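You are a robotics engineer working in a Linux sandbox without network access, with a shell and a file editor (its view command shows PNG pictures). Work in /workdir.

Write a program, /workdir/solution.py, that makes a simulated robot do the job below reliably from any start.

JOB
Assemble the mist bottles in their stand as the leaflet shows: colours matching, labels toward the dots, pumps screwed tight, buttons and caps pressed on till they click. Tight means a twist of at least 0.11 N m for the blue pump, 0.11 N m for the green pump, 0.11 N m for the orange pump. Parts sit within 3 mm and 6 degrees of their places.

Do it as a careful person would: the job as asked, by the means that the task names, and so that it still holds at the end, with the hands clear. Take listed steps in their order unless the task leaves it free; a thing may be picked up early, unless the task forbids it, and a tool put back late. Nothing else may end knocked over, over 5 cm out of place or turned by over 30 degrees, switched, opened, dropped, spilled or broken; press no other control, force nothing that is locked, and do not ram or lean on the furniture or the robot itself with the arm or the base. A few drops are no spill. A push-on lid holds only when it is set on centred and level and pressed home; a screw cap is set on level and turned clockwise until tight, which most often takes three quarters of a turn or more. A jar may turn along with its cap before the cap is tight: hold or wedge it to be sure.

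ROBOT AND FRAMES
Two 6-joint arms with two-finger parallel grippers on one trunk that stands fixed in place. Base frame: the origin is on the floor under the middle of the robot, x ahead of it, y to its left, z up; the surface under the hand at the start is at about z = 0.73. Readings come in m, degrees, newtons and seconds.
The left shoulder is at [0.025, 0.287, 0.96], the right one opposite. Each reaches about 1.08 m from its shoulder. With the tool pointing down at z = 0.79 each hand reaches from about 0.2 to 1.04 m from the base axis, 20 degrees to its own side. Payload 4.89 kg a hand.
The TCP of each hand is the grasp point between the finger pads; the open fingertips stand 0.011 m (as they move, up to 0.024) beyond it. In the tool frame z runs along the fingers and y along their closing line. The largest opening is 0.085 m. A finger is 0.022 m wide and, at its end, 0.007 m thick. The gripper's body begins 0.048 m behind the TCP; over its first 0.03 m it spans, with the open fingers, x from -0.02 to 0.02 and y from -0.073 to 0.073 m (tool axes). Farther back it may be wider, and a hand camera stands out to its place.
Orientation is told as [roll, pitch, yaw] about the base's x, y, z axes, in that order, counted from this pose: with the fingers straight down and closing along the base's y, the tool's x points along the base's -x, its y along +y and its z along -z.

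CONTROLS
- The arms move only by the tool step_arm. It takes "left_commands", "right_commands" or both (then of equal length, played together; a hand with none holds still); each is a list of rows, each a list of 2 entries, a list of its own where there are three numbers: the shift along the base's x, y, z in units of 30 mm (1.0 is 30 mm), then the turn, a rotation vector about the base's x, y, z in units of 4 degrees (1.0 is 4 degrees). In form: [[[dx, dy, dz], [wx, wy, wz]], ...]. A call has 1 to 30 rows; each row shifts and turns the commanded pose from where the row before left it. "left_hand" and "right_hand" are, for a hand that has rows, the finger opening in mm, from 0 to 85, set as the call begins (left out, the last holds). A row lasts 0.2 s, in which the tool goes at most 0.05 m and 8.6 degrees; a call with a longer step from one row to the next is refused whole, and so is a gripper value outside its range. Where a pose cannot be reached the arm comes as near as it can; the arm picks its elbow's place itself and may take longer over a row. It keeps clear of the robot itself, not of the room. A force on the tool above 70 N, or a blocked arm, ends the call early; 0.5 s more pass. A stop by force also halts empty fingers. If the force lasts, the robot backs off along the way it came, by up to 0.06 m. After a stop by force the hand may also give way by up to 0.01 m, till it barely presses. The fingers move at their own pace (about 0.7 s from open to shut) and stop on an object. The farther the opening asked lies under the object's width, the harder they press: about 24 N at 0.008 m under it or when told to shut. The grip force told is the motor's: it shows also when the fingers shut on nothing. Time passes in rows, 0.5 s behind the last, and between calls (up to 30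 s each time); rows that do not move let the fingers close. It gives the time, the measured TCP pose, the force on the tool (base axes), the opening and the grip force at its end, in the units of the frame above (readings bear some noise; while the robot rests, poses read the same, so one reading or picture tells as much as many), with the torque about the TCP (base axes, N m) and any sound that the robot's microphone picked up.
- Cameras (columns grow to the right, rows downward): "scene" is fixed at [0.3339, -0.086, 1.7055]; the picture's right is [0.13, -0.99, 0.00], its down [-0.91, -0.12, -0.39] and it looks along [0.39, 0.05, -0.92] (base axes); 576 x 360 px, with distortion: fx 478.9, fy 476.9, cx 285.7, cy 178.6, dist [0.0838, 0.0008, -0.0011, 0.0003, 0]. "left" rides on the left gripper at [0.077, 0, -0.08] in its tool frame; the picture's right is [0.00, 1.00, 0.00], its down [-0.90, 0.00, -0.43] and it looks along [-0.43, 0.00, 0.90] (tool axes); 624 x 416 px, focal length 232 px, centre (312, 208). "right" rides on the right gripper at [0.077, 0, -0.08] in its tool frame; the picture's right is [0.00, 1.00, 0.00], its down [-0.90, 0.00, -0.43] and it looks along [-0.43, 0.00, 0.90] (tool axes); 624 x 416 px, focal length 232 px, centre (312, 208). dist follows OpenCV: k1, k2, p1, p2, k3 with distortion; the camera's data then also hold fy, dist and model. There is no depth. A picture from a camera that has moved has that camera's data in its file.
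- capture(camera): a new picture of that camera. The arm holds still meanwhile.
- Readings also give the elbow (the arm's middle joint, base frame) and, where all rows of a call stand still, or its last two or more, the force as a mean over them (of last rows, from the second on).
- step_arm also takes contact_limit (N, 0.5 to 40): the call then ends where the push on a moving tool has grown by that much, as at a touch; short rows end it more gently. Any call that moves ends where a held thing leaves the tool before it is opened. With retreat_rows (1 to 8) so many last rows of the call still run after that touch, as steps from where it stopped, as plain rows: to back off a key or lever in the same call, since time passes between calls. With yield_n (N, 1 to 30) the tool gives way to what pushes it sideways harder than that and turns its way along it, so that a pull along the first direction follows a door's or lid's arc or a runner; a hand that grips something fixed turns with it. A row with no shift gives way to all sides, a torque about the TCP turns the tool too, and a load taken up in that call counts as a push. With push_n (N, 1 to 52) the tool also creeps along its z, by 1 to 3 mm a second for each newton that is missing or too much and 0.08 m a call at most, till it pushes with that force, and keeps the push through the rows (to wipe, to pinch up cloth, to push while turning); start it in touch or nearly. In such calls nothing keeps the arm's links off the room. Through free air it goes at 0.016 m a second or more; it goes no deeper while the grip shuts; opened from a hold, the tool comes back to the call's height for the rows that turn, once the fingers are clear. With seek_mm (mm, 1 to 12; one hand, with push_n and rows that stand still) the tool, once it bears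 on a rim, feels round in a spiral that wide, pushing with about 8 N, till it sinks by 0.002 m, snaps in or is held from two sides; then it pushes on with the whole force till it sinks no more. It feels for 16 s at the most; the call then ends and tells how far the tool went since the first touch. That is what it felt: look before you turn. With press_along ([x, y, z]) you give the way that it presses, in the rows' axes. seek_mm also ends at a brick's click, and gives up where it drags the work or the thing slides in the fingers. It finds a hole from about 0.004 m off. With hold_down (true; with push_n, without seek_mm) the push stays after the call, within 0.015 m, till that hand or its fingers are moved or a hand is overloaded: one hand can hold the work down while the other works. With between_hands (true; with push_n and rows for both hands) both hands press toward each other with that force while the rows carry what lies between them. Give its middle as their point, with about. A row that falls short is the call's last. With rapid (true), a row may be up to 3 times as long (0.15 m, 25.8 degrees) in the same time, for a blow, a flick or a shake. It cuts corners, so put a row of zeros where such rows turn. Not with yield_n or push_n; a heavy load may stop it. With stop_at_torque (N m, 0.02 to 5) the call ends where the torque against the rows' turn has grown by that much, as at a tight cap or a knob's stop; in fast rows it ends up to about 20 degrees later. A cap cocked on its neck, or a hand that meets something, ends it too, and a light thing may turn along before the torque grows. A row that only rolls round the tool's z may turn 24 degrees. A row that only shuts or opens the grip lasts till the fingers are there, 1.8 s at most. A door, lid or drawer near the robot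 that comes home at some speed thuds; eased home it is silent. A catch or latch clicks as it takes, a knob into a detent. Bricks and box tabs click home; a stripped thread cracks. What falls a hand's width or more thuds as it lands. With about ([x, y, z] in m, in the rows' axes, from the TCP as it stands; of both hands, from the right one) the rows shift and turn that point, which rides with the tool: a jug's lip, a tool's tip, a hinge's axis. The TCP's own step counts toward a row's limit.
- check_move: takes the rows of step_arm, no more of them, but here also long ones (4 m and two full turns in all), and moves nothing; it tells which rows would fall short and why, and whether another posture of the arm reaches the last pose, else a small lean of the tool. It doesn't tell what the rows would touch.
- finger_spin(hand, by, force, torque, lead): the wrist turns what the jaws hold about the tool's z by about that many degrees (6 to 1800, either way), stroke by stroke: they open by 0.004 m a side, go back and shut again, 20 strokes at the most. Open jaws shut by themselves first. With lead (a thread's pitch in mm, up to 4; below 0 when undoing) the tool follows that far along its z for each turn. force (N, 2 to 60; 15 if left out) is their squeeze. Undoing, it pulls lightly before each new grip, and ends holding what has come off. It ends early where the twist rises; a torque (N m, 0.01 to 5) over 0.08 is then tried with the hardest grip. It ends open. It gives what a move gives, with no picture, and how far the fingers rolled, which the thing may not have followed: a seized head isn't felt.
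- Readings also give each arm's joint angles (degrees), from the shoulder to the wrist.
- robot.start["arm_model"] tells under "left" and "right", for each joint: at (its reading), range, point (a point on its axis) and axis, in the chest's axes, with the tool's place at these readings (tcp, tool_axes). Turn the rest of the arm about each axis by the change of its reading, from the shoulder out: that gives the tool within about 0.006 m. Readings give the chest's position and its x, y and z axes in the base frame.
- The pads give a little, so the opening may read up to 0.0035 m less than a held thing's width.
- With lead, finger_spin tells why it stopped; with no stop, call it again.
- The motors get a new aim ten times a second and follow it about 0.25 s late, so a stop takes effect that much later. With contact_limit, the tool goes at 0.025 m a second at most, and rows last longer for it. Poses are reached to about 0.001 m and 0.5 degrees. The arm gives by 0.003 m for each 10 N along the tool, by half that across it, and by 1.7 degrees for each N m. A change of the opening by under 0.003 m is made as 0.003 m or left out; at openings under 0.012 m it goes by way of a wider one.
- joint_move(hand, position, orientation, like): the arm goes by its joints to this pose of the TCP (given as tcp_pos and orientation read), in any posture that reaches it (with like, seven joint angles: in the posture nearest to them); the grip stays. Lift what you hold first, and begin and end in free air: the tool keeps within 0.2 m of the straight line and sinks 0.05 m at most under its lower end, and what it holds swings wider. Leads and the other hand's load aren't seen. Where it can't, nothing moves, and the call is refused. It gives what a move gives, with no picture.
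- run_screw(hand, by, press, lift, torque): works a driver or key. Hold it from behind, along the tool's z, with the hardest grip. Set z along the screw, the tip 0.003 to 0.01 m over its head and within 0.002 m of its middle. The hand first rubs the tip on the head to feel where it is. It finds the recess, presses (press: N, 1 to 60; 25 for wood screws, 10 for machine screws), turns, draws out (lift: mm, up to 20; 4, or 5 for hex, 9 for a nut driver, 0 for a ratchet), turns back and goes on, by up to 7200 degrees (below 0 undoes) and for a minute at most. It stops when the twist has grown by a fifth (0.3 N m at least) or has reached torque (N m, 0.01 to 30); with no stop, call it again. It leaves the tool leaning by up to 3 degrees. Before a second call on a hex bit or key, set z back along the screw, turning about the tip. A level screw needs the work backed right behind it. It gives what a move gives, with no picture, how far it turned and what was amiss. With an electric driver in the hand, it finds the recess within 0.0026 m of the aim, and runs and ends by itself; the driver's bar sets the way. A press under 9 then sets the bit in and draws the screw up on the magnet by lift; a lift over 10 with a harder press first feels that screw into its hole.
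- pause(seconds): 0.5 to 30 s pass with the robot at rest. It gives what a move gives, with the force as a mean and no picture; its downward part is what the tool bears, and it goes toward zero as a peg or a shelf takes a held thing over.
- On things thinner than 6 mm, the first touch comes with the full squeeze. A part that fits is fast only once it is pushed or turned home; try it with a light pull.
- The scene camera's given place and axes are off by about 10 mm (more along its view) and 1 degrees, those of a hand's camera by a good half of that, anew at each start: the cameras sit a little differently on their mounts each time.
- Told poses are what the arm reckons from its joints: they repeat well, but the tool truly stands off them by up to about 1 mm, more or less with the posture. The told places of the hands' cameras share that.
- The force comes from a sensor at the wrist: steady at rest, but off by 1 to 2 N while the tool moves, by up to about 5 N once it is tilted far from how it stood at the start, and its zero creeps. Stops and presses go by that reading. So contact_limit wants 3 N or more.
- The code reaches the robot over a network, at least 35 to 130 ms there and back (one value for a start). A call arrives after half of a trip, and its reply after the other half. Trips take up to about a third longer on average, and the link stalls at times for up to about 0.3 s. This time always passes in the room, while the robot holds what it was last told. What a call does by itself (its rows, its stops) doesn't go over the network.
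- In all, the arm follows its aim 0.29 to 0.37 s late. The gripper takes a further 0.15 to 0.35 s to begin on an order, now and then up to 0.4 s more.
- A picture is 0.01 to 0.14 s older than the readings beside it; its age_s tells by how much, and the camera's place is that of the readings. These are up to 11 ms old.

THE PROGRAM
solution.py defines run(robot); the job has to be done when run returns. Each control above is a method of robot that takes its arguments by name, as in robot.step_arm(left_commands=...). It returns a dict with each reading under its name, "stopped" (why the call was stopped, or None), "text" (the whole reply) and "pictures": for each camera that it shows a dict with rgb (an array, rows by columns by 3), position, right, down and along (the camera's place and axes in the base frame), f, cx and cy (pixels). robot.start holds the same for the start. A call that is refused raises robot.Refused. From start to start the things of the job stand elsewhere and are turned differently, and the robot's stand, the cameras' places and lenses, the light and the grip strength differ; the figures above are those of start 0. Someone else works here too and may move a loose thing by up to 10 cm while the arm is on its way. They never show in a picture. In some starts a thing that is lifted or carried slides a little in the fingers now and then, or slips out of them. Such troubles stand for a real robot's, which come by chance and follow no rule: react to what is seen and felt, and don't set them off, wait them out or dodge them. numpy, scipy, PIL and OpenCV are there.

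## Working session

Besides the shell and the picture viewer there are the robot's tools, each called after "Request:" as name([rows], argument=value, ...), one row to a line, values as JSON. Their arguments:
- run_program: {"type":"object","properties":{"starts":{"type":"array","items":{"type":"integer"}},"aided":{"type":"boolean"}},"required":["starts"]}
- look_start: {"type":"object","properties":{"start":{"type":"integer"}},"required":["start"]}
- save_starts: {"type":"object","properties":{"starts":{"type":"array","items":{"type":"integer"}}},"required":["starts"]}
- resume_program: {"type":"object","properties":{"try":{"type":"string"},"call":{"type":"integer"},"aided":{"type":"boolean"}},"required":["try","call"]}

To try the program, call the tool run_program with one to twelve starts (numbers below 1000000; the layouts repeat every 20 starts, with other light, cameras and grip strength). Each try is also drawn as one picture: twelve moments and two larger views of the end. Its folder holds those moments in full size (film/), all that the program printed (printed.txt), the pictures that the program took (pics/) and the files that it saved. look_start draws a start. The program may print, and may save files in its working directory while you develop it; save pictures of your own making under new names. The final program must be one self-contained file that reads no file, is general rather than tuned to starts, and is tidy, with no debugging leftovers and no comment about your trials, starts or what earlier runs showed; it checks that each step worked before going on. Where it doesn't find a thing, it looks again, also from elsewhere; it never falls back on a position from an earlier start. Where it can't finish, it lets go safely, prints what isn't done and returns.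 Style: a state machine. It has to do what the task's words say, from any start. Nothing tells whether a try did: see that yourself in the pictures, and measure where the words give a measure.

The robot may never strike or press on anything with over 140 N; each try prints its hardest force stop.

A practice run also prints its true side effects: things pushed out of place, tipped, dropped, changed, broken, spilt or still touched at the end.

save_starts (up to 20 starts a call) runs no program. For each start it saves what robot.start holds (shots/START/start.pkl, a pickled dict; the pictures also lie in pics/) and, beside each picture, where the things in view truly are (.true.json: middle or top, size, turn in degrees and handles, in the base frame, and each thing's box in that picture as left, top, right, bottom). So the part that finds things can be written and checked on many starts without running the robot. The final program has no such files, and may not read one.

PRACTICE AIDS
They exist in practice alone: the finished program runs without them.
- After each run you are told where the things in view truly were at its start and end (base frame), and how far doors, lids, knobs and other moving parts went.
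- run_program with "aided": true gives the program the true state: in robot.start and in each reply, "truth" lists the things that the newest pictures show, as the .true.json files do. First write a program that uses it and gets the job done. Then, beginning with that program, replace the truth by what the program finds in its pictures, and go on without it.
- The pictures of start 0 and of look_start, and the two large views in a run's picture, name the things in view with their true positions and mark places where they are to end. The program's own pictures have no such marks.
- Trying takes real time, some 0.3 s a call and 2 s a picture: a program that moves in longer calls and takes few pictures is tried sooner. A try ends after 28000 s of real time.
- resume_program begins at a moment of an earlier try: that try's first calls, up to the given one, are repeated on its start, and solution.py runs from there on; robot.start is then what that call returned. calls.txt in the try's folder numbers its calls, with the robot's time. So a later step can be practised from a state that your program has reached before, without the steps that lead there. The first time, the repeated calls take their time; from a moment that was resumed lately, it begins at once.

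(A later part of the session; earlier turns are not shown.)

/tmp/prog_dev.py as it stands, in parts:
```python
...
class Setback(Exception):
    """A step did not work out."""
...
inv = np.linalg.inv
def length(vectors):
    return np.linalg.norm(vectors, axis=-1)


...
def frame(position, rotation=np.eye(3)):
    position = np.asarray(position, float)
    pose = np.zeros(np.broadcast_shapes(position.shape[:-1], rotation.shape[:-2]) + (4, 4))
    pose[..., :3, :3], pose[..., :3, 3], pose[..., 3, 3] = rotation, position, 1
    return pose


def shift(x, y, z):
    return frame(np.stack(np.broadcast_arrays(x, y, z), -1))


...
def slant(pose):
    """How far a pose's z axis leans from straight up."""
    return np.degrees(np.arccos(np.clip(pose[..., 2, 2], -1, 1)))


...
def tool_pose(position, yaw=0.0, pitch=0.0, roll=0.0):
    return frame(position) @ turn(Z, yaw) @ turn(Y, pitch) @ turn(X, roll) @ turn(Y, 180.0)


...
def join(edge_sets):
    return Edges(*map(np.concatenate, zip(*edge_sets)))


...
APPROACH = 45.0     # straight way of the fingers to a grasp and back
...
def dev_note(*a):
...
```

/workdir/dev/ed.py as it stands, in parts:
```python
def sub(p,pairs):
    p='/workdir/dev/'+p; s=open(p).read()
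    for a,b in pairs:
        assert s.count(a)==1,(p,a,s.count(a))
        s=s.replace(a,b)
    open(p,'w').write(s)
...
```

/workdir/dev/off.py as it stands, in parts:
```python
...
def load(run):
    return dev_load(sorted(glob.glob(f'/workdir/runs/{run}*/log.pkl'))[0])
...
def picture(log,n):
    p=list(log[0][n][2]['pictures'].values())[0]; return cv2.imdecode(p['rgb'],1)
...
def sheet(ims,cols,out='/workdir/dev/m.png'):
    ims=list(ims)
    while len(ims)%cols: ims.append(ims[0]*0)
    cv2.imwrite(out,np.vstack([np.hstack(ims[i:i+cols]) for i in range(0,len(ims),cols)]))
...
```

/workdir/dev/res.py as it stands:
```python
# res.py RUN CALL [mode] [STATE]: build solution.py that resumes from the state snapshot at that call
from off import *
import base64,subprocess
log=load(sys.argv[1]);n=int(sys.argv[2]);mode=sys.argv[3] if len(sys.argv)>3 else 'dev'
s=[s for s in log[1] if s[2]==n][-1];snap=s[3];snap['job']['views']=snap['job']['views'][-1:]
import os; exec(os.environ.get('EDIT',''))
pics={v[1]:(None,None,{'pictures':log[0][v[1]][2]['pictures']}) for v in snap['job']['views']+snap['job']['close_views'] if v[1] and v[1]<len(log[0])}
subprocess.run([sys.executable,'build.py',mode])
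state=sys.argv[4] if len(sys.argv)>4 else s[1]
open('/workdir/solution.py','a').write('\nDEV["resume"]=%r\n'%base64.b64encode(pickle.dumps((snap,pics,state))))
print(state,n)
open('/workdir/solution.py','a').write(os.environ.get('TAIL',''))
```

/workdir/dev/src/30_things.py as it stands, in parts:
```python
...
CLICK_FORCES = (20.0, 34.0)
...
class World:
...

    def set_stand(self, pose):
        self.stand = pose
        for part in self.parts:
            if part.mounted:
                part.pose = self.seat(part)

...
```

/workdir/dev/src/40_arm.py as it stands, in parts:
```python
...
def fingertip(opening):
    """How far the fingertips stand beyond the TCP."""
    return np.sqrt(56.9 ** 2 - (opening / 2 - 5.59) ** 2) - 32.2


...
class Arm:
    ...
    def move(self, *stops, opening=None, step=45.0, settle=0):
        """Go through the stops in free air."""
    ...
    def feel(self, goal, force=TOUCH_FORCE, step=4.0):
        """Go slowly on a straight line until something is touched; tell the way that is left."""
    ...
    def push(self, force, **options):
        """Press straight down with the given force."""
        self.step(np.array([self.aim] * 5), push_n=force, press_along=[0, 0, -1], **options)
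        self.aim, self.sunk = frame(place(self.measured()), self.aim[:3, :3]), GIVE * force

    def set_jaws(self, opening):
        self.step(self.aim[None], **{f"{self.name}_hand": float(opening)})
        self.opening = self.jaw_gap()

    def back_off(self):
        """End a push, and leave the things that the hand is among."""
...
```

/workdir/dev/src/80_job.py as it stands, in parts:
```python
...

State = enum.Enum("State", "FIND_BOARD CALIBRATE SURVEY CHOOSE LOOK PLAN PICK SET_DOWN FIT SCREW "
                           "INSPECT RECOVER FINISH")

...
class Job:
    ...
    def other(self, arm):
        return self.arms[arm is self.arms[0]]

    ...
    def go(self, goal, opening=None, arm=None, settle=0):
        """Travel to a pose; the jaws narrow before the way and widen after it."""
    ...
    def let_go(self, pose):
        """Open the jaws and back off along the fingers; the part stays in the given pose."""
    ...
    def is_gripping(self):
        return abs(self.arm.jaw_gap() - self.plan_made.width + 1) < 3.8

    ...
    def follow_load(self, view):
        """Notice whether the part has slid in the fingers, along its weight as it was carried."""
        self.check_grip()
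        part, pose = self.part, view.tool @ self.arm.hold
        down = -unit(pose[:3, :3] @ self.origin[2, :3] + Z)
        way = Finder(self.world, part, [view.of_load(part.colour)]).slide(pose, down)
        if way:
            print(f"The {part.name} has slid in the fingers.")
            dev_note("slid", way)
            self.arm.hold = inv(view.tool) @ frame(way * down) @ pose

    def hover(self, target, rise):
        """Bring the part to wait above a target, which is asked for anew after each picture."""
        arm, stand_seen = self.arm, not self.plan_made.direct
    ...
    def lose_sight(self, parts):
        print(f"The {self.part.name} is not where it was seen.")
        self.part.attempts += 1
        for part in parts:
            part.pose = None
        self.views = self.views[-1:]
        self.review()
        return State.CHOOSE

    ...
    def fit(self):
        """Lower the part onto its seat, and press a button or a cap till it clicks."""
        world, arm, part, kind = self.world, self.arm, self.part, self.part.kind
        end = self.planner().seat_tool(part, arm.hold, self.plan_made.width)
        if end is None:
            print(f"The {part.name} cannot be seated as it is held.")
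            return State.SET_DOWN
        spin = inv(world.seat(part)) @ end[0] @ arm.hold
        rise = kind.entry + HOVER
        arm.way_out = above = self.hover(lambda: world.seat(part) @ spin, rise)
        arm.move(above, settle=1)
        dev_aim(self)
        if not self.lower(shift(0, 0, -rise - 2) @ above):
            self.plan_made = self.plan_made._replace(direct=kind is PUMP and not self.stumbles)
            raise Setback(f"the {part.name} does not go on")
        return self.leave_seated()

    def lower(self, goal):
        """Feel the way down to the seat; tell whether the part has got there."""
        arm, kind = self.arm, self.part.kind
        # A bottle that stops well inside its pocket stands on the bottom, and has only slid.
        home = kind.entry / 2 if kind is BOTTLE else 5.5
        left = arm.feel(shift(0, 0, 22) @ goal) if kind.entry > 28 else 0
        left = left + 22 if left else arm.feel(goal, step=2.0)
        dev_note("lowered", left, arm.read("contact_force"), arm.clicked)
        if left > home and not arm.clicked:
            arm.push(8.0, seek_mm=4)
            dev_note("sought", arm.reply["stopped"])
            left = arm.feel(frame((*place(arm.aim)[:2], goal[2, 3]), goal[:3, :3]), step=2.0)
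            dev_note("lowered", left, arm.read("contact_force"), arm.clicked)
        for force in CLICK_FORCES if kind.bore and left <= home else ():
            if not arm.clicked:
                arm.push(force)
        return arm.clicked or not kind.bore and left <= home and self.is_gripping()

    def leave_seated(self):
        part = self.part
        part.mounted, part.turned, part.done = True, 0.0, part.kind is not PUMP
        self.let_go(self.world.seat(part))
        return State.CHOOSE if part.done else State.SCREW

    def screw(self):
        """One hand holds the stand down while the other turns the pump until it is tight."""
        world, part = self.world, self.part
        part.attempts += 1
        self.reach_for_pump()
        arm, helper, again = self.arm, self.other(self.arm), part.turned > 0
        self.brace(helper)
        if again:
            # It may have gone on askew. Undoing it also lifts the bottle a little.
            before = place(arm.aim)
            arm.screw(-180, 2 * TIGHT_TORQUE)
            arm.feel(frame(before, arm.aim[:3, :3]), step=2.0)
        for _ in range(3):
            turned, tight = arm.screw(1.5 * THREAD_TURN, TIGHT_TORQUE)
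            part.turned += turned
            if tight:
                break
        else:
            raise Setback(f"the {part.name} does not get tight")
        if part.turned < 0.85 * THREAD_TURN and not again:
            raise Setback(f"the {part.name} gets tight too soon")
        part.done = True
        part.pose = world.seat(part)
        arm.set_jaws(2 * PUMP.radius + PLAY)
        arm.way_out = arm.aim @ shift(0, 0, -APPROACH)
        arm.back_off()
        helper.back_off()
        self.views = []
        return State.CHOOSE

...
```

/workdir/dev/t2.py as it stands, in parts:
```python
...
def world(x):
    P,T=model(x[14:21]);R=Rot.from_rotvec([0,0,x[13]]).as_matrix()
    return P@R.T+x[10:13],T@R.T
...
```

```bash
cd /workdir; ls runs | tail -30; ls runs/024_start57; awk -F'[][]' '$2>=380 && $2<=420' runs/024_start57/notes.txt | cut -c1-220; cat dev/tail.py
```

```text
019_start39
019_start42
019_start44
020_start10
020_start34
020_start35
020_start36
020_start37
020_start38
020_start39
020_start40
020_start41
020_start43
020_start45
020_start46
021_start34
022_start34
023_start34
024_start47
024_start48
024_start49
024_start50
024_start51
024_start52
024_start53
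024_start54
024_start55
024_start56
024_start57
024_start58
calls.txt
film
film.png
log.pkl
notes.txt
pics
printed.txt
solution.py
    [381] load 0.81 0.81 1.68
    [384] set down 3.73
[386] t=958 real=1094 cpu=106 LOOK orange cap right
    [388] look [ 494.63 -279.16  755.69] 0.0 0.75 1.0
[388] t=962 real=1097 cpu=106 LOOK orange cap right
    [390] look [ 494.1  -278.9   756.57] 0.0 0.81 2.0
[390] t=967 real=1102 cpu=108 PLAN orange cap right
[390] t=967 real=1103 cpu=108 PICK orange cap right
    [392] before [-0.87 -0.03  0.  ] 0.0 0.62
[397] t=978 real=1111 cpu=108 FIT orange cap right
    [399] load 0.24 0.52 -4.58
    [399] slid -4.58
    [399] stand [ 0.13 -0.22  0.22] 0.82
    [401] load 0.48 0.48 -0.12
    [402] TRUE aim error [3. 0.] z err -2.5 tilt 11 yaw -31.0 -90.0 stand err [-1.46  0.46  0.5 ]
    [405] lowered 8.16 [1.5 0.4 0.4] False
    [406] sought None
    [407] lowered 5.56 [0.8 0.2 3.5] False
    [407] SETBACK the orange cap does not go on
[407] t=1010 real=1162 cpu=109 RECOVER orange cap right
[410] t=1013 real=1166 cpu=109 SET_DOWN orange cap right
    [411] load 0.44 0.44 -0.07
    [412] call step_arm thud, thud, thud, thud None
    [413] load 0.22 0.22 -1.39
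    [416] set down 5.12
[418] t=1025 real=1183 cpu=110 LOOK orange cap right
    [420] look [ 559.62 -280.38  755.6 ] 0.0 0.82 1.0
[420] t=1027 real=1186 cpu=110 LOOK orange cap right


# ============================== development only ==============================
import pickle as _pk, time as _tm, base64 as _b64
np.set_printoptions(suppress=True, precision=2, linewidth=160)


def heading(pose):
    return np.degrees(np.arctan2(pose[..., 1, 0], pose[..., 0, 0]))


class Recorder:
    def __init__(s, robot):
        s._r, s.start, s.Refused, s.n, s.t = robot, robot.start, robot.Refused, 0, 0
        s.f = open('log.pkl', 'wb'); s.put(('start', {}, dict(robot.start)))
    def put(s, x): _pk.dump(x, s.f); s.f.flush()
    def __getattr__(s, name):
        def call(**kw):
            s.n += 1
            r = getattr(s._r, name)(**kw)
            s.t = r.get('time', s.t)
            d = dict(r)
            if r.get('pictures'):
                for p in r['pictures'].values(): p['call'] = s.n
                d['pictures'] = {c: dict(p, rgb=cv2.imencode('.png', p['rgb'])[1]) for c, p in r['pictures'].items()}
            s.put((name, kw, d))
            s.last = r
            if r.get('heard') or (r.get('stopped') and 'as much as was asked' not in r['stopped']): dev_note('call', name, r.get('heard'), r.get('stopped'))
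            return r
        return call


_vi = View.__init__
def _view_init(self, arm, picture, screens):
    _vi(self, arm, picture, screens); self.call = picture.get('call')
View.__init__ = _view_init


def dev_pack(job):
    def pk(x):
        if isinstance(x, Arm): return ('@arm', job.arms.index(x))
        if isinstance(x, Part): return ('@part', job.world.parts.index(x))
        if isinstance(x, View): return ('@view', x.call, job.arms.index(x.arm), NO_BOXES, x.screens)
        if isinstance(x, Kind): return ('@kind', KINDS.index(x))
        if isinstance(x, Plan): return ('@plan', tuple(x))
        if isinstance(x, list): return [pk(y) for y in x]
        if isinstance(x, set): return ('@set', [pk(y) for y in x])
        return x
    def d(o, skip): return {k: pk(v) for k, v in vars(o).items() if k not in skip}
    return dict(job=d(job, ('robot', 'world', 'arms')), world=d(job.world, ('parts',)), parts=[d(p, ()) for p in job.world.parts], arms=[d(a, ('robot',)) for a in job.arms])


def dev_unpack(job, snap, log):
    cache = {}
    def up(x):
        if isinstance(x, list): return [up(y) for y in x]
        if isinstance(x, tuple) and x and isinstance(x[0], str) and x[0][:1] == '@':
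            if x[0] == '@arm': return job.arms[x[1]]
            if x[0] == '@part': return job.world.parts[x[1]]
            if x[0] == '@kind': return KINDS[x[1]]
            if x[0] == '@plan': return Plan(*x[1]) if len(x[1]) == 5 else Plan(*x[1][:2], x[1][1] + 10, *x[1][2:])
            if x[0] == '@set': return set(up(x[1]))
            if x[1] not in cache:
                arm = job.arms[x[2]]; p = dict(log[x[1]][2]['pictures'][arm.name]); p['rgb'] = cv2.imdecode(p['rgb'], 1)
                cache[x[1]] = View(arm, p, NO_BOXES); cache[x[1]].screens = np.concatenate([x[3], x[4]])
            return cache[x[1]]
        return x.copy() if isinstance(x, np.ndarray) else x
    for o, d in [*zip(job.arms, snap['arms']), *zip(job.world.parts, snap['parts']), (job.world, snap['world']), (job, snap['job'])]:
        for k, v in d.items(): setattr(o, k, up(v))


def dev_load(path):
    calls, snaps = [], []
    with open(path, 'rb') as f:
        while True:
            try: x = _pk.load(f)
            except (EOFError, _pk.UnpicklingError): break
            (snaps if x[0] == '@state' else calls).append(x)
    return calls, snaps


_T0 = _tm.time()
DEV = {}
_REC = [None]


def dev_note(*a):
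    r = _REC[0]
    if r is None:
        if DEV.get('echo'): print('     ', *[round(float(x), 2) if isinstance(x, (float, np.floating)) else x for x in a])
        return
    with open('notes.txt', 'a') as f:
        print('    [%d]' % r.n, *[round(float(x), 2) if isinstance(x, (float, np.floating)) else x for x in a], file=f)


def dev_truth(r):
    return {t['name'].replace('mist ', '').replace('spray ', '').replace('dust ', ''): t for t in r.get('truth') or []}


def dev_aim(job):
    T = dev_truth(job.arm.reply); p = job.part
    if p.name in T and 'bottle stand' in T:
        st = T['bottle stand']; S = frame(1000 * np.array(st['centre'])) @ turn(Z, st['yaw'] + 90.0)
        base = T.get(p.colour + ' ' + KINDS[KINDS.index(p.kind) - 1].name) if p.kind is not BOTTLE else None
        target = 1000 * np.array(base['centre']) if base else place(S @ shift(POCKET_X, job.world.slots[p.colour], 0))
        c = 1000 * np.array(T[p.name]['centre'])
        dev_note('TRUE aim error', (c - target)[:2], 'z err', c[2] - (job.arm.aim @ job.arm.hold @ shift(0, 0, {BOTTLE: 7, PUMP: -31.5}.get(p.kind, 0)))[2, 3], 'tilt', T[p.name]['tilt'], 'yaw', T[p.name]['yaw'], st['yaw'], 'stand err', (place(job.world.stand) - place(S) - 18 * Z))


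def dev_start(robot):
    rec = _REC[0] = Recorder(robot)
    job = Job(rec)
    if DEV.get('resume'):
        snap, pics, state = _pk.loads(_b64.b64decode(DEV['resume']))
        dev_unpack(job, snap, pics)
        for arm in job.arms: arm.reply = robot.start
        return job, State[state]
    return job, State.FIND_BOARD


def dev_state(job, state):
    r = job.robot
    r.put(('@state', state.name, r.n, dev_pack(job)))
    with open('notes.txt', 'a') as f:
        print('[%d] t=%.0f real=%.0f cpu=%.0f %s %s %s' % (r.n, r.t, _tm.time() - _T0, _tm.process_time(), state.name, job.part.name if job.part else '', job.arm.name), file=f)
```

```bash
cd /workdir; grep -h "slid in" runs/02[0-4]_*/printed.txt | sort | uniq -c; grep -h " slid " runs/0[12]*/notes.txt | head -50; sed -n 395,415p runs/024_start57/calls.txt | cut -c1-260
```

```text
      1 The blue bottle has slid in the fingers.
      2 The green bottle has slid in the fingers.
      1 The green cap has slid in the fingers.
      1 The orange bottle has slid in the fingers.
      2 The orange cap has slid in the fingers.
      1 The orange pump has slid in the fingers.
    [103] slid [-0.64  0.01  2.23] 0.71
    [202] slid [0.14 0.01 1.73] 0.07
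    [234] slid [-1.39 -0.03  3.16] 0.17
    [64] slid [0.45 0.02 3.28] 0.32
    [81] slid [ 0.58 -0.07  2.33] 0.4
    [120] slid [-0.92  0.06  1.72] 0.96
    [174] slid [-0.72  0.06  1.56] 0.86
    [280] slid [-1.46  0.06  0.09] 0.86
    [413] slid [-0.72  0.06 -1.29] 1.81
    [62] slid [0.55 0.02 5.77] 0.4
    [229] slid [1.76 0.05 5.38] 0.0
    [272] slid [-1.23  0.06 -1.92] 0.62
    [54] slid [-0.79 -0.02  5.26] 1.32
    [118] slid [ 0.49 -0.04  7.83] 0.32
    [122] slid [ 1.19 -0.04  0.71] 1.27
    [145] slid [-0.43 -0.03  1.94] 0.59
    [263] slid [ 3.37  0.04 -5.51] 0.26
    [392] slid [ 2.47  0.04 -6.12] 0.26
    [96] slid [-2.13 -0.07 -0.27] 0.33
    [43] slid [-0.69 -0.02  2.31] 0.72
    [119] slid [-0.88  0.04  3.  ] 0.01
    [151] slid [-0.63  0.04  1.8 ] 0.75
    [195] slid [-0.06  0.04  1.38] 1.61
    [90] slid [ 1.44 -0.04  3.75] 2.91
    [134] slid [ 2.98 -0.04  1.15] 0.86
    [86] slid [-7.18 -0.04 23.03] 0.63
    [88] slid [-3.09 -0.04  2.65] 1.12
    [122] slid [-0.45 -0.07  4.05] 1.02
    [103] slid [-1.25  0.01  3.19] 0.13
    [189] slid [-1.57  0.01  3.41] 0.14
    [207] slid [-4.2   0.01  6.76] 0.05
    [249] slid [-4.6   0.01  7.03] 0.1
    [313] slid [-1.51  0.01  3.37] 0.06
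    [378] slid [-2.91  0.01  5.3 ] 0.02
    [398] slid [ 2.88  0.01 -1.96] 0.01
    [264] slid [ 3.62  0.05 -4.63] 0.85
    [54] slid [-3.21 -0.01 -0.08] 1.9
    [440] slid [-2.67 -0.   -0.19] 0.13
    [85] slid [-0.74  0.05  4.75] 1.4
    [195] slid [6.07 0.06 2.87] 0.04
    [344] slid [ 0.95  0.06 10.82] 0.01
    [111] slid [ 1.14 -0.    7.02] 0.59
    [179] slid [-0.96  0.01 -2.13] 0.09
    [206] slid [-1.84  0.01  2.72] 0.1
    [234] slid [-1.51  0.01  2.75] 0.28
    [192] slid [ 5.44 -0.04 -0.65] 0.0
    [191] slid [-7.85 -0.06 12.8 ] 0.12
    [202] slid [ 8.84 -0.06 -7.48] 0.02
    [103] slid [-4.    0.04  6.19] 0.11
    [195] slid [-6.17  0.04  8.75] 0.0
395 977.4 s step_arm
396 977.5 s capture
397 978.4 s step_arm
398 982.0 s step_arm
399 982.1 s capture
400 983.6 s step_arm
401 983.7 s capture
402 985.0 s step_arm
403 988.8 s step_arm
404 990.3 s step_arm
405 991.7 s step_arm
406 1009.0 s step_arm
407 1010.2 s step_arm
408 1011.2 s step_arm
409 1012.3 s step_arm
410 1013.2 s step_arm
411 1013.2 s capture
412 1017.2 s step_arm
413 1017.3 s capture
414 1018.4 s step_arm
415 1021.2 s step_arm
```

```bash
cd /workdir; ls runs/024_start57/pics | tail -40 | head -30; cat dev/off.py | head -60; cat dev/pc.py; grep -h " slid \| load " runs/02[0-4]*/notes.txt | awk '/slid/{print prev; print} {prev=$0}'
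```

```text
587_left.json
587_left.png
592_left.json
592_left.png
595_left.json
595_left.png
603_left.json
603_left.png
605_left.json
605_left.png
611_left.json
611_left.png
613_left.json
613_left.png
615_left.json
615_left.png
619_left.json
619_left.png
622_left.json
622_left.png
631_left.json
631_left.png
633_left.json
633_left.png
640_left.json
640_left.png
642_left.json
642_left.png
644_left.json
644_left.png
# offline access to the program and the logs
import sys,glob,pickle,types,numpy as np,cv2
src=''.join(open(f).read() for f in sorted(glob.glob('/workdir/dev/src/[1-8]*.py')))+open('/workdir/dev/tail.py').read()
open('/tmp/prog_dev.py','w').write(src); sys.path.insert(0,'/tmp'); sys.dont_write_bytecode=True
import prog_dev as P
from prog_dev import *
class Fake:
    Refused=RuntimeError
    def __init__(s,start): s.start=start
def load(run):
    return dev_load(sorted(glob.glob(f'/workdir/runs/{run}*/log.pkl'))[0])
def job_at(log,k):
    calls,snaps=log; job=Job(Fake(calls[0][2])); dev_unpack(job,snaps[k][3],calls); return job
def picture(log,n):
    p=list(log[0][n][2]['pictures'].values())[0]; return cv2.imdecode(p['rgb'],1)
def truth(log,upto=10**9):
    T={}
    for c in log[0][:upto+1]:
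        for t in c[2].get('truth') or []:
            T[t['name'].replace('mist ','').replace('spray ','').replace('dust ','')]=t
    return T
def tile(view,point,size=60,scale=4,draw=(),text='',gamma=1):
    u=view.project(np.array([point]))[0]; M=np.array([[-scale,0,scale*u[0]+size*scale/2],[0,-scale,scale*u[1]+size*scale/2]])
    im=view.rgb[...,::-1] if gamma==1 else np.uint8(255*(view.rgb[...,::-1]/255)**gamma)
    im=cv2.warpAffine(np.ascontiguousarray(im),M,(int(size*scale),)*2,flags=cv2.INTER_CUBIC)
    for pts,col in draw:
        for q in view.project(pts)@M[:,:2].T+M[:,2]: cv2.circle(im,(int(round(q[0])),int(round(q[1]))),1,col,-1)
    cv2.putText(im,text,(3,12),0,.42,(0,255,255),1); return im
def sheet(ims,cols,out='/workdir/dev/m.png'):
    ims=list(ims)
    while len(ims)%cols: ims.append(ims[0]*0)
    cv2.imwrite(out,np.vstack([np.hstack(ims[i:i+cols]) for i in range(0,len(ims),cols)]))
def true_pose(t,kind):
    return frame(1000*np.array(t['centre']))@turn(Z,float(t['yaw']))@turn(X,-float(t['tilt']))@turn(Z,90.)@shift(0,0,{BOTTLE:-7,PUMP:31.5}.get(kind,0))
def view_at(log,job,n):
    calls=log[0]; arm=[a for a in job.arms if a.name in calls[n][2]['pictures']][0]
    p=dict(calls[n][2]['pictures'][arm.name]); p['rgb']=cv2.imdecode(p['rgb'],1)
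    for m in range(n,-1,-1):
        if arm.name+'_opening' in calls[m][2]: arm.reply=calls[m][2]; break
    return View(arm,p,NO_BOXES)
def runs(pat): return [r.split('/')[-1] for p in pat for r in sorted(glob.glob(f'/workdir/runs/{p}*'))]
# pc.py RUN a b : print calls
from off import *
log=load(sys.argv[1]);calls=log[0]
for n in range(int(sys.argv[2]),min(int(sys.argv[3])+1,len(calls))):
    name,kw,d=calls[n];o={k:v for k,v in kw.items() if 'commands' not in k}
    a='left' if 'left_commands' in kw or kw.get('hand')=='left' or kw.get('camera')=='left' else 'right'
    rows=np.array(kw.get(a+'_commands',np.zeros((0,2,3))))
    print(n,name[:7],a[0],len(rows),(30*rows[:,0].sum(0)).round(1),o,'->',*([(1000*np.array(d[a+'_tcp_pos'])).round(1),np.array(d[a+'_orientation']),np.array(d[a+'_contact_force']),d[a+'_opening']] if a+'_tcp_pos' in d else []),str(d.get('stopped') or '')[:70],d.get('heard') or '')
    for p in sys.argv[4:]:
        t=dev_truth(d).get(p)
        if t: print('         ',p,1000*np.array(t['centre']),t['yaw'],t['tilt'])
    [82] load 0.13 0.28 3.93
    [82] slid 3.93
    [64] load 0.38 0.52 4.47
    [64] slid 4.47
    [63] load 0.35 0.66 4.07
    [63] slid 4.07
    [102] load 0.3 0.68 4.65
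    [102] slid 4.65
    [442] load 0.0 0.74 -2.94
    [442] slid -2.94
    [399] load 0.24 0.52 -4.58
    [399] slid -4.58
    [435] load 0.0 0.53 -2.91
    [435] slid -2.91
    [138] load 0.43 0.74 -3.33
    [138] slid -3.33
```

```bash
cd /workdir/dev; python pc.py 024_start57 392 413 "orange cap" "orange bottle" | cut -c1-250; python - <<'E'
import cv2,numpy as np
ims=[cv2.imread(f'/workdir/runs/024_start57/pics/{n}_right.png') for n in (396,399,401,411)]
cv2.imwrite('/workdir/dev/m.png',np.vstack([np.hstack(ims[:2]),np.hstack(ims[2:])]))
E
```

```text
392 capture r 0 [0. 0. 0.] {'camera': 'right'} ->  
          orange cap [ 495. -280.  756.] -44.0 0
          orange bottle [575. -62. 803.] -91.0 0
393 step_ar r 1 [ -0.9   0.1 -11.1] {} -> [ 494.2 -279.5  807. ] [-0.2 -0.1 -6.1] [0.5 0.6 1.1] 0.0275  
          orange cap [ 495. -280.  756.] -44.0 0
          orange bottle [575. -62. 803.] -91.0 0
394 step_ar r 9 [  0.   0. -33.] {'contact_limit': 5.0} -> [ 493.7 -279.6  773.3] [-0.2  0.  -6.1] [0.5 0.3 1.2] 0.0275  
          orange cap [ 495. -280.  756.] -44.0 0
          orange bottle [575. -62. 803.] -91.0 0
395 step_ar r 1 [0. 0. 0.] {'right_hand': 14.0} -> [ 493.7 -279.7  773.3] [-0.2  0.  -6.1] [0.7 0.5 1.1] 0.0215  
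          orange cap [ 495. -280.  757.] -44.0 0
          orange bottle [575. -62. 803.] -91.0 0
396 capture r 0 [0. 0. 0.] {'camera': 'right'} ->  
          orange cap [ 495. -280.  757.] -44.0 0
          orange bottle [575. -62. 803.] -91.0 0
397 step_ar r 1 [ 0.   0.1 45. ] {} -> [ 493.9 -279.4  818.2] [-0.2 -0.1 -6.1] [0.4 0.5 0.2] 0.0215  
          orange cap [ 496. -280.  785.] -44.0 0
          orange bottle [575. -62. 803.] -91.0 0
398 step_ar r 14 [ 80.  217.5 109.7] {} -> [574.  -62.  928.3] [ 0.3 -0.2 14.6] [0.7 0.2 0.8] 0.0215  
          orange cap [578. -61. 914.] -31.0 11
          orange bottle [575. -62. 803.] -91.0 0
399 capture r 0 [0. 0. 0.] {'camera': 'right'} ->  
          orange cap [578. -61. 914.] -31.0 11
          orange bottle [575. -62. 803.] -91.0 0
400 step_ar r 3 [-0.1 -0.4 -5. ] {} -> [573.4 -62.6 923.2] [ 0.   0.3 15.1] [0.7 0.4 1. ] 0.0215  
          orange cap [577. -62. 909.] -30.0 12
          orange bottle [575. -62. 803.] -91.0 0
401 capture r 0 [0. 0. 0.] {'camera': 'right'} ->  
          orange cap [577. -62. 909.] -30.0 12
          orange bottle [575. -62. 803.] -91.0 0
402 step_ar r 2 [0.6 0.1 0.4] {} -> [574.6 -62.9 923. ] [-0.1 -0.2 14.7] [0.7 0.  0.8] 0.0215  
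          orange cap [578. -62. 909.] -31.0 11
          orange bottle [575. -62. 803.] -91.0 0
403 step_ar r 19 [  0.   0. -38.] {'contact_limit': 5.0} -> [575.1 -62.6 896.5] [-0.1 -0.3 14.7] [0.7 0.3 0.4] 0.0215 stopped in row 16 (right hand): the force on the tool changed by as mu 
          orange cap [579. -62. 882.] -31.0 11
          orange bottle [576. -62. 804.] -90.0 2
404 step_ar r 6 [  0.    0.  -11.1] {'contact_limit': 5.0} -> [575.2 -62.2 894.5] [-0.1 -0.4 14.7] [1.5 0.  1.1] 0.0215 stopped in row 5 (right hand): the force on the tool changed by as muc 
          orange cap [579. -61. 880.] -31.0 11
          orange bottle [576. -62. 804.] -90.0 2
405 step_ar r 5 [ 0.   0.  -9.1] {'contact_limit': 5.0} -> [575.6 -62.5 893.6] [-0.1 -0.4 14.7] [1.5 0.4 0.4] 0.0215 stopped in row 4 (right hand): the force on the tool changed by as muc 
          orange cap [579. -62. 879.] -31.0 11
          orange bottle [576. -62. 804.] -90.0 2
406 step_ar r 5 [0. 0. 0.] {'push_n': 8.0, 'press_along': [0, 0, -1], 'seek_mm': 4} -> [575.5 -61.9 889.8] [-0.3 -0.5 15.4] [ 0.8 -0.3  7.4] 0.0215  
          orange cap [579. -61. 876.] -30.0 8
          orange bottle [576. -62. 803.] -90.0 2
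407 step_ar r 3 [ 0.   0.  -4.4] {'contact_limit': 5.0} -> [575.7 -62.2 891. ] [-0.3 -0.7 14.5] [0.8 0.2 3.5] 0.0215 stopped in row 3 (right hand): the force on the tool changed by as muc 
          orange cap [580. -61. 877.] -31.0 8
          orange bottle [576. -62. 803.] -90.0 2
408 step_ar r 1 [0. 0. 0.] {} -> [575.8 -62.2 891. ] [-0.3 -0.6 14.5] [0.7 0.4 3.3] 0.0215  
          orange cap [580. -61. 877.] -31.0 8
          orange bottle [576. -62. 803.] -90.0 2
409 step_ar r 2 [0.  0.  9.8] {} -> [574.7 -62.4 899. ] [-0.3 -0.5 14.5] [ 0.7  0.1 -0.1] 0.0215  
          orange cap [579. -62. 885.] -31.0 8
          orange bottle [576. -62. 811.] -90.0 2
410 step_ar r 1 [-0.7  0.1 24.4] {} -> [574.  -61.6 923.8] [ 0.   0.2 15.1] [ 0.8  0.4 -0.3] 0.0215  
          orange cap [578. -61. 910.] -30.0 9
          orange bottle [573. -62. 830.] -90.0 3
411 capture r 0 [0. 0. 0.] {'camera': 'right'} ->  
          orange cap [578. -61. 910.] -30.0 9
          orange bottle [573. -62. 830.] -90.0 3
412 step_ar r 11 [ -19.5 -218.  -131.8] {} -> [ 554.1 -279.9  791.9] [ 0.2 -0.1 -0.1] [0.5 0.6 0.9] 0.0215  thud, thud, thud, thud
          orange cap [ 559. -280.  779.] -42.0 2
          orange bottle [  834. -1206.    17.] -86.0 90
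413 capture r 0 [0. 0. 0.] {'camera': 'right'} ->  
          orange cap [ 559. -280.  779.] -42.0 2
          orange bottle [  834. -1206.    17.] -86.0 90[ WARN:0@0.008] global loadsave.cpp:275 findDecoder imread_('/workdir/runs/024_start57/pics/396_right.png'): can't open/read file: check file path/integrity
[ WARN:0@0.008] global loadsave.cpp:275 findDecoder imread_('/workdir/runs/024_start57/pics/399_right.png'): can't open/read file: check file path/integrity
[ WARN:0@0.008] global loadsave.cpp:275 findDecoder imread_('/workdir/runs/024_start57/pics/401_right.png'): can't open/read file: check file path/integrity
[ WARN:0@0.008] global loadsave.cpp:275 findDecoder imread_('/workdir/runs/024_start57/pics/411_right.png'): can't open/read file: check file path/integrity
Traceback (most recent call last):
  File "<stdin>", line 3, in <module>
cv2.error: OpenCV(4.12.0) :-1: error: (-5:Bad argument) in function 'imwrite'
> Overload resolution failed:
>  - img data type = object is not supported
>  - Expected Ptr<cv::UMat> for argument 'img'
```

View /workdir/dev/m.png

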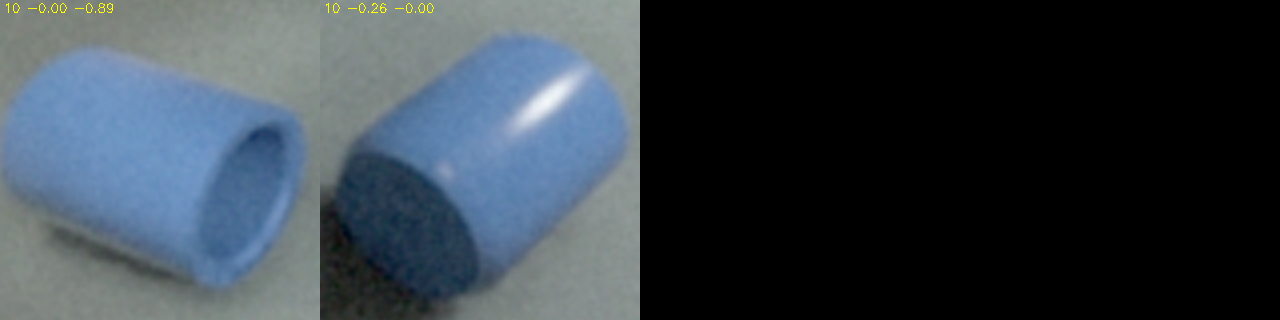

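```bash
cd /workdir/dev; python - <<'E'
from off import *
log=load('024_start57')
ims=[picture(log,n)[...,::-1] for n in (396,399,401,411)]
ims=[cv2.resize(np.ascontiguousarray(i[150:400,187:437]),None,fx=2,fy=2,interpolation=cv2.INTER_CUBIC) for i in ims]
sheet(ims,4)
E
```

```text
(no output)
```

View /workdir/dev/m.png

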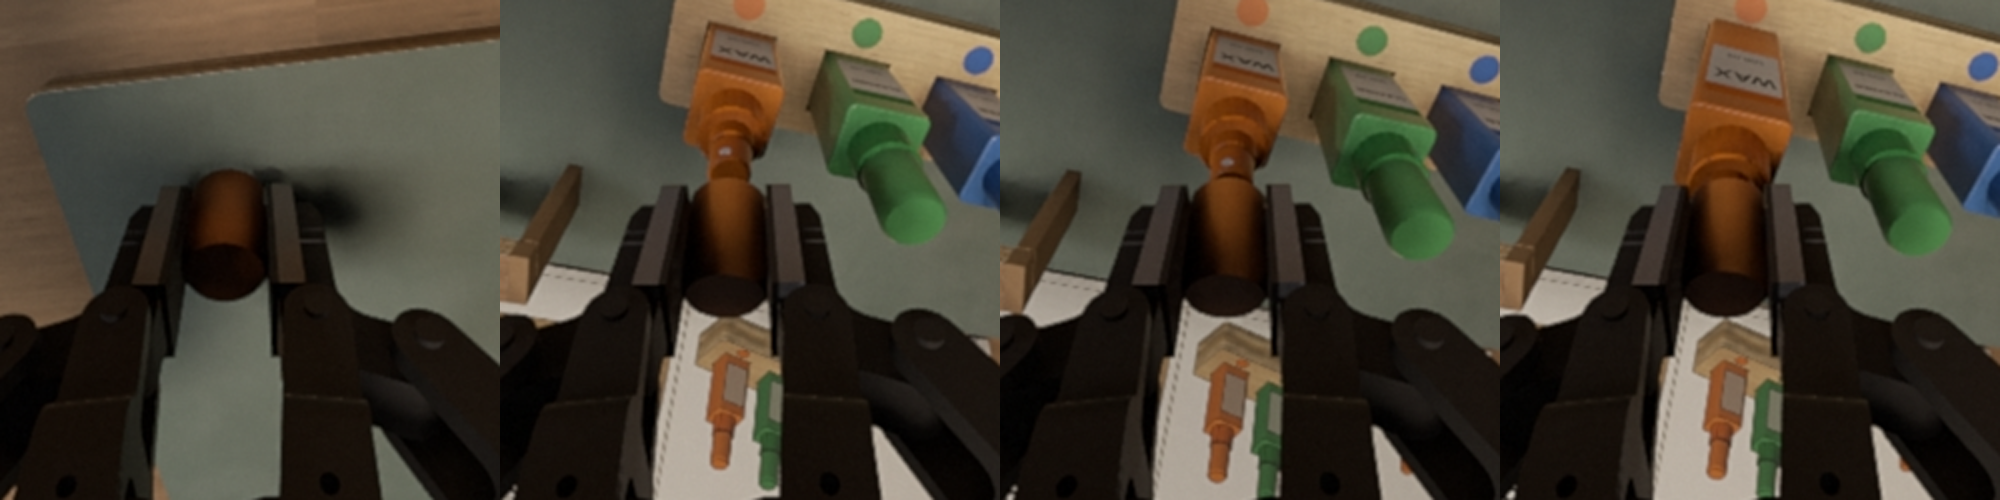

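```bash
cd /workdir/dev; cat > t70.py <<'E'
import glob,re,collections
rows=collections.defaultdict(list)
for f in sorted(glob.glob('/workdir/runs/0[12]*/notes.txt')):
    run=f.split('/')[-2]
    if int(run[:3])<14: continue
    cur=None
    for l in open(f):
        m=re.match(r'\[(\d+)\] t=.* (\w+) (\w+) (\w+) (left|right)',l)
        if m:
            cur=None
            if m[2]=='FIT': cur=[run,m[1],m[3]]; rows[m[4]].append(cur)
        elif cur is not None:
            w=l.split()
            if w[1]=='lowered': cur.append((float(w[2]),w[-1][0]))
            if w[1]=='SETBACK': cur.append(' '.join(w[2:])[:40])
            if w[1]=='call' and ('snap' in l or 'click' in l): cur.append('C')
            if w[1]=='TRUE': cur.append('tilt'+l.split('tilt')[1].split()[0])
for k,v in rows.items():
    first=[next((x for x in r if isinstance(x,tuple)),None) for r in v]
    h=collections.Counter((round(x[0]),x[1]) for x in first if x)
    print(k,len(v),sorted(h.items()))
    for r,x in zip(v,first):
        if x and (sum(isinstance(y,tuple) for y in r)>1 or any('the' in str(y) for y in r[3:])): print('    ',r)
E
python t70.py
```

```text
Traceback (most recent call last):
  File "/workdir/dev/t70.py", line 14, in <module>
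    if w[1]=='lowered': cur.append((float(w[2]),w[-1][0]))
       ~^^^
IndexError: list index out of range
```

```bash
cd /workdir/dev; sed -i 's/            w=l.split()/            w=l.split()+["",""]/; s/w\[-1\]\[0\]/w[-3][0]/' t70.py; python t70.py
```

```text
bottle 251 [((0, 'F'), 208), ((2, 'F'), 2), ((3, 'F'), 1), ((5, 'F'), 2), ((6, 'F'), 1), ((8, 'F'), 3), ((27, 'F'), 4), ((28, 'F'), 1), ((29, 'F'), 9), ((30, 'F'), 2)]
     ['014_start2', '43', 'green', 'tilt1', (27.42, 'F'), (0.0, 'F')]
     ['014_start7', '79', 'orange', 'tilt6', (28.17, 'F'), (27.67, 'F'), 'the orange bottle does not go in  ']
     ['014_start7', '89', 'orange', 'tilt12', (26.55, 'F'), (24.85, 'F'), 'the orange bottle does not go in  ']
     ['014_start7', '121', 'orange', 'tilt0', (29.58, 'F'), (29.08, 'F'), 'the orange bottle does not go in  ']
     ['014_start7', '131', 'orange', 'tilt1', (29.2, 'F'), (28.7, 'F'), 'the orange bottle does not go in  ']
     ['014_start7', '159', 'orange', 'tilt0', (29.44, 'F'), (28.84, 'F'), 'the orange bottle does not go in  ']
     ['014_start7', '167', 'orange', 'tilt1', (28.77, 'F'), (28.87, 'F'), 'the orange bottle does not go in  ']
     ['014_start7', '194', 'orange', 'tilt0', (28.8, 'F'), (28.2, 'F'), 'the orange bottle does not go in  ']
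     ['014_start7', '202', 'orange', 'tilt1', (28.6, 'F'), (28.3, 'F'), 'the orange bottle does not go in  ']
     ['014_start7', '230', 'orange', 'tilt0', (29.09, 'F'), (28.49, 'F'), 'the orange bottle does not go in  ']
     ['014_start7', '238', 'orange', 'tilt1', (28.72, 'F'), (28.42, 'F'), 'the orange bottle does not go in  ']
     ['014_start7', '266', 'orange', 'tilt0', (29.46, 'F'), (28.86, 'F'), 'the orange bottle does not go in  ']
     ['017_start20', '43', 'blue', 'tilt0', (5.76, 'F'), (5.56, 'F'), 'the blue bottle does not go in  ']
     ['017_start23', '116', 'orange', 'tilt3', (30.23, 'F'), (3.83, 'F')]
     ['018_start23', '87', 'orange', 'tilt3', (29.06, 'F'), (0.0, 'F')]
     ['019_start3', '62', 'blue', 'tilt0', (27.13, 'F'), (0.0, 'F')]
     ['019_start35', '77', 'green', 'tilt0', (8.08, 'F'), (8.38, 'F'), 'the green bottle does not go in  ']
     ['019_start35', '86', 'green', 'tilt0', (8.21, 'F'), (8.21, 'F'), 'the green bottle does not go in  ']
     ['019_start35', '95', 'green', 'tilt0', (8.38, 'F'), (8.38, 'F'), 'the green bottle does not go in  ']
     ['019_start37', '43', 'orange', 'tilt0', (27.22, 'F'), (0.0, 'F')]
pump 233 [((0, 'F'), 204), ((1, 'F'), 1), ((2, 'F'), 1), ((3, 'F'), 5), ((5, 'F'), 1), ((6, 'F'), 1), ((7, 'F'), 1), ((8, 'F'), 2), ((12, 'F'), 2), ((13, 'F'), 3)]
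     ['017_start23', '143', 'green', 'tilt1', (8.18, 'F'), (0.0, 'F')]
     ['017_start24', '319', 'blue', 'tilt18', (12.27, 'F'), (10.87, 'F'), 'the blue pump does not go in  ']
     ['017_start24', '333', 'blue', 'tilt18', (12.34, 'F'), (11.14, 'F'), 'the blue pump does not go in  ']
     ['017_start24', '347', 'blue', 'tilt19', (12.6, 'F'), (11.7, 'F'), 'the blue pump does not go in  ']
     ['017_start24', '361', 'blue', 'tilt19', (12.8, 'F'), (11.5, 'F'), 'the blue pump does not go in  ']
     ['017_start24', '375', 'blue', 'tilt19', (12.54, 'F'), (11.54, 'F'), 'the blue pump does not go in  ']
     ['017_start31', '209', 'orange', 'tilt1', (8.47, 'F'), (1.67, 'F')]
     ['018_start20', '117', 'green', 'tilt0', (6.89, 'F'), (0.0, 'F')]
     ['019_start35', '232', 'blue', 'tilt0', (5.74, 'F'), (-1.56, 'F')]
button 171 [((0, 'F'), 44), ((0, 'T'), 9), ((2, 'T'), 2), ((3, 'F'), 50), ((3, 'T'), 55), ((4, 'F'), 1), ((4, 'T'), 5), ((6, 'F'), 2), ((10, 'F'), 1)]
     ['019_start10', '205', 'blue', 'tilt1', (0.0, 'F'), 'the blue button does not click  ']
     ['019_start10', '216', 'blue', 'tilt51', (0.0, 'F'), 'the blue button does not click  ']
     ['019_start10', '247', 'orange', 'tilt0', (0.0, 'F'), 'the orange button does not click  ']
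     ['019_start10', '258', 'orange', 'tilt52', (0.0, 'F'), 'the orange button does not click  ']
     ['019_start10', '376', 'orange', 'tilt0', (4.01, 'F'), 'the orange button does not click  ']
     ['019_start10', '388', 'orange', 'tilt49', (0.0, 'F'), 'the orange button does not click  ']
     ['019_start34', '193', 'blue', 'tilt0', (6.07, 'F'), (0.0, 'F'), 'the blue button does not click  ']
     ['019_start34', '207', 'blue', 'tilt46', (0.0, 'F'), 'the blue button does not click  ']
     ['019_start36', '190', 'green', 'tilt0', (9.89, 'F'), (4.79, 'F'), 'the green button does not click  ']
     ['019_start36', '204', 'green', 'tilt46', (2.85, 'F'), 'the green button does not click  ']
     ['019_start37', '189', 'blue', 'tilt1', (0.0, 'F'), 'the blue button does not click  ']
     ['019_start37', '200', 'blue', 'tilt44', (5.52, 'F'), (5.52, 'F'), 'the blue button does not go in  ']
     ['019_start38', '193', 'blue', 'tilt1', (0.0, 'F'), 'the blue button does not click  ']
     ['019_start38', '204', 'blue', 'tilt45', (0.0, 'F'), 'the blue button does not click  ']
     ['019_start38', '235', 'green', 'tilt0', (0.0, 'F'), 'the green button does not click  ']
     ['019_start38', '246', 'green', 'tilt28', (0.0, 'F'), 'the green button does not click  ']
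     ['019_start38', '273', 'green', 'tilt1', (0.0, 'F'), 'the green button does not click  ']
     ['019_start38', '284', 'green', 'tilt45', (0.0, 'F'), 'the green button does not click  ']
     ['019_start38', '330', 'green', 'tilt0', (0.0, 'F'), 'the green button does not click  ']
     ['019_start38', '341', 'green', 'tilt20', (0.0, 'F'), 'the green button does not click  ']
     ['019_start38', '444', 'blue', 'tilt0', (0.0, 'F'), 'the blue button does not click  ']
     ['019_start38', '455', 'blue', 'tilt45', (0.0, 'F'), 'the blue button does not click  ']
cap 149 [((0, 'F'), 52), ((2, 'F'), 1), ((3, 'F'), 90), ((4, 'F'), 3), ((5, 'F'), 1), ((8, 'F'), 1), ((19, 'F'), 1)]
     ['016_start3', '439', 'blue', 'tilt0', (18.54, 'F'), 'C', (17.64, 'T'), 'the blue cap does not go in  ']
     ['024_start57', '397', 'orange', 'tilt11', (8.16, 'F'), (5.56, 'F'), 'the orange cap does not go on  ']
     ['024_start57', '429', 'orange', 'tilt1', (0.0, 'F'), 'the orange cap does not go on  ']
     ['024_start57', '461', 'orange', 'tilt0', (0.0, 'F'), 'the orange cap does not go on  ']
     ['024_start57', '489', 'orange', 'tilt0', (0.0, 'F'), 'the orange cap does not go on  ']
     ['024_start57', '518', 'orange', 'tilt0', (0.0, 'F'), 'the orange cap does not go on  ']
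     ['024_start57', '546', 'orange', 'tilt0', (0.0, 'F'), 'the orange cap does not go on  ']
     ['024_start57', '573', 'orange', 'tilt0', (0.0, 'F'), 'the orange cap does not go on  ']
     ['024_start57', '601', 'orange', 'tilt0', (0.0, 'F'), 'the orange cap does not go on  ']
```

```bash
cd /workdir/dev; cp -r src src_bak_024; python - <<'E'
from ed import *
sub('src/30_things.py',[('''    def set_stand(self, pose):''','''    def is_engaged(self, part, pose):
        """Whether a button or a cap in this pose has begun to go onto its seat."""
        local = inv(self.seat(part)) @ pose
        return (part.kind.bore and slant(local) < 25 and length(local[:2, 3]) < 5
                and -8 < local[2, 3] < part.kind.entry - 2.5)

    def set_stand(self, pose):''')])
sub('src/40_arm.py',[('''    def set_jaws(self, opening):''','''    def push_till_click(self):
        for force in CLICK_FORCES:
            if not self.clicked:
                self.push(force)

    def set_jaws(self, opening):''')])
sub('src/80_job.py',[
('''PICK SET_DOWN FIT SCREW "
                           "INSPECT RECOVER FINISH")''','''PICK SET_DOWN FIT PRESS "
                           "SCREW INSPECT RECOVER FINISH")'''),
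('''        part.attempts += 1
        for arm in (self.arm, self.other(self.arm)):
            if arm is not self.arm:''','''        part.attempts += 1
        if world.is_engaged(part, part.pose):
            return State.PRESS
        for arm in (self.arm, self.other(self.arm)):
            if arm is not self.arm:'''),
('''            self.arm.hold = inv(view.tool) @ frame(way * down) @ pose
''','''            self.arm.hold = inv(view.tool) @ frame(way * down) @ pose
            if part.kind.bore:        # it may have tilted as well, and has to go on level
                self.plan_made = self.plan_made._replace(direct=False)
'''),
('''        arm.way_out = above = self.hover(lambda: world.seat(part) @ spin, rise)
        arm.move(above, settle=1)
''','''        above = self.hover(lambda: world.seat(part) @ spin, rise)
        if not self.plan_made.direct:
            return State.SET_DOWN
        arm.way_out = above
        arm.move(above, settle=1)
'''),
('''        for force in CLICK_FORCES if kind.bore and left <= home else ():
            if not arm.clicked:
                arm.push(force)
''','''        if self.world.is_engaged(self.part, arm.aim @ arm.hold):
            arm.push_till_click()
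'''),
('''    def screw(self):
        """One hand''','''    def press(self):
        """Press home a button or a cap that sits loose on its seat, with the shut fingers."""
        arm, part = self.arm, self.part
        seat = self.world.seat(part)
        goal = seat @ tool_pose(Z * (part.kind.half_length + fingertip(0.0) - 2))
        self.go(goal @ shift(0, 0, -APPROACH), 0.0, settle=1)
        arm.way_out, arm.clicked = arm.aim, False
        left = arm.feel(goal, step=2.0)
        dev_note("pressing", left, arm.clicked)
        if left > part.kind.entry + 2:
            raise Setback(f"the fingers met something on their way to the {part.name}")
        arm.push_till_click()
        part.mounted, part.done, part.pose, self.views = True, True, seat, []
        arm.back_off()
        return State.CHOOSE

    def screw(self):
        """One hand'''),
('''            return self.leave_seated()
        if arm.load and not self.is_gripping():''','''            return self.leave_seated()
        if arm.load and self.world.is_engaged(part, arm.aim @ arm.hold):
            # It may be wedged, and would then lift its bottle out of the stand.
            self.let_go(self.world.seat(part))
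            return State.LOOK
        if arm.load and not self.is_gripping():'''),
])
E
python res.py 024_start57 397 dev
```

```text
2181 lines
FIT 397
```

Request:
resume_program(try="024_start57", call=397, aided=true)

```text
start 57: the program ran to its end; ended at 1039 s after 35 calls; force stops 0; side effects: none; picture: runs/025_start57/film.png
truly, at the start (base frame, m): blue mist bottle middle [0.709, 0.273, 0.795], turned 67.0 degrees; green mist bottle middle [0.681, 0.179, 0.795], turned 147.0 degrees; orange mist bottle middle [0.456, 0.234, 0.795], turned -35.0 degrees; blue pump middle [0.7, -0.28, 0.807], turned -90.0 degrees; blue spray button middle [0.518, -0.245, 0.749], turned 91.0 degrees; blue dust cap middle [0.461, 0.144, 0.753], turned 137.0 degrees; green pump middle [0.7, -0.17, 0.807], turned -90.0 degrees; green spray button middle [0.52, -0.339, 0.737], turned 33.0 degrees; green dust cap middle [0.5, -0.17, 0.753], turned 157.0 degrees; orange pump middle [0.7, -0.225, 0.807], turned -90.0 degrees; orange spray button middle [0.764, -0.229, 0.749], turned -72.0 degrees; orange dust cap middle [0.472, -0.29, 0.753], turned 140.0 degrees; bottle stand middle [0.569, 0.0, 0.76], turned -90.0 degrees; mist bottle board middle [0.615, 0.0, 0.78], turned -90.0 degrees
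truly, at the end (base frame, m): blue mist bottle middle [0.576, 0.062, 0.803], turned -91.0 degrees; green mist bottle middle [0.575, 0.0, 0.803], turned -89.0 degrees; orange mist bottle middle [0.576, -0.062, 0.803], turned -91.0 degrees; blue pump middle [0.576, 0.062, 0.82], turned -82.0 degrees; blue spray button middle [0.576, 0.062, 0.877], turned 108.0 degrees; blue dust cap middle [0.576, 0.062, 0.875], turned -179.0 degrees; green pump middle [0.575, 0.0, 0.82], turned -113.0 degrees; green spray button middle [0.575, 0.0, 0.877], turned 133.0 degrees; green dust cap middle [0.575, 0.0, 0.875], turned 172.0 degrees; orange pump middle [0.576, -0.062, 0.82], turned -129.0 degrees; orange dust cap middle [0.576, -0.062, 0.875], turned -23.0 degrees
truly, parts that move: light switch rocker turns from -7 (shut) to 7 (open) degrees: 7 at the start, 7 to 7 on the way, 7 at the end
The orange cap has slid in the fingers.
All three bottles are assembled.
t=1040 real=942 cpu=8 calls=35
```

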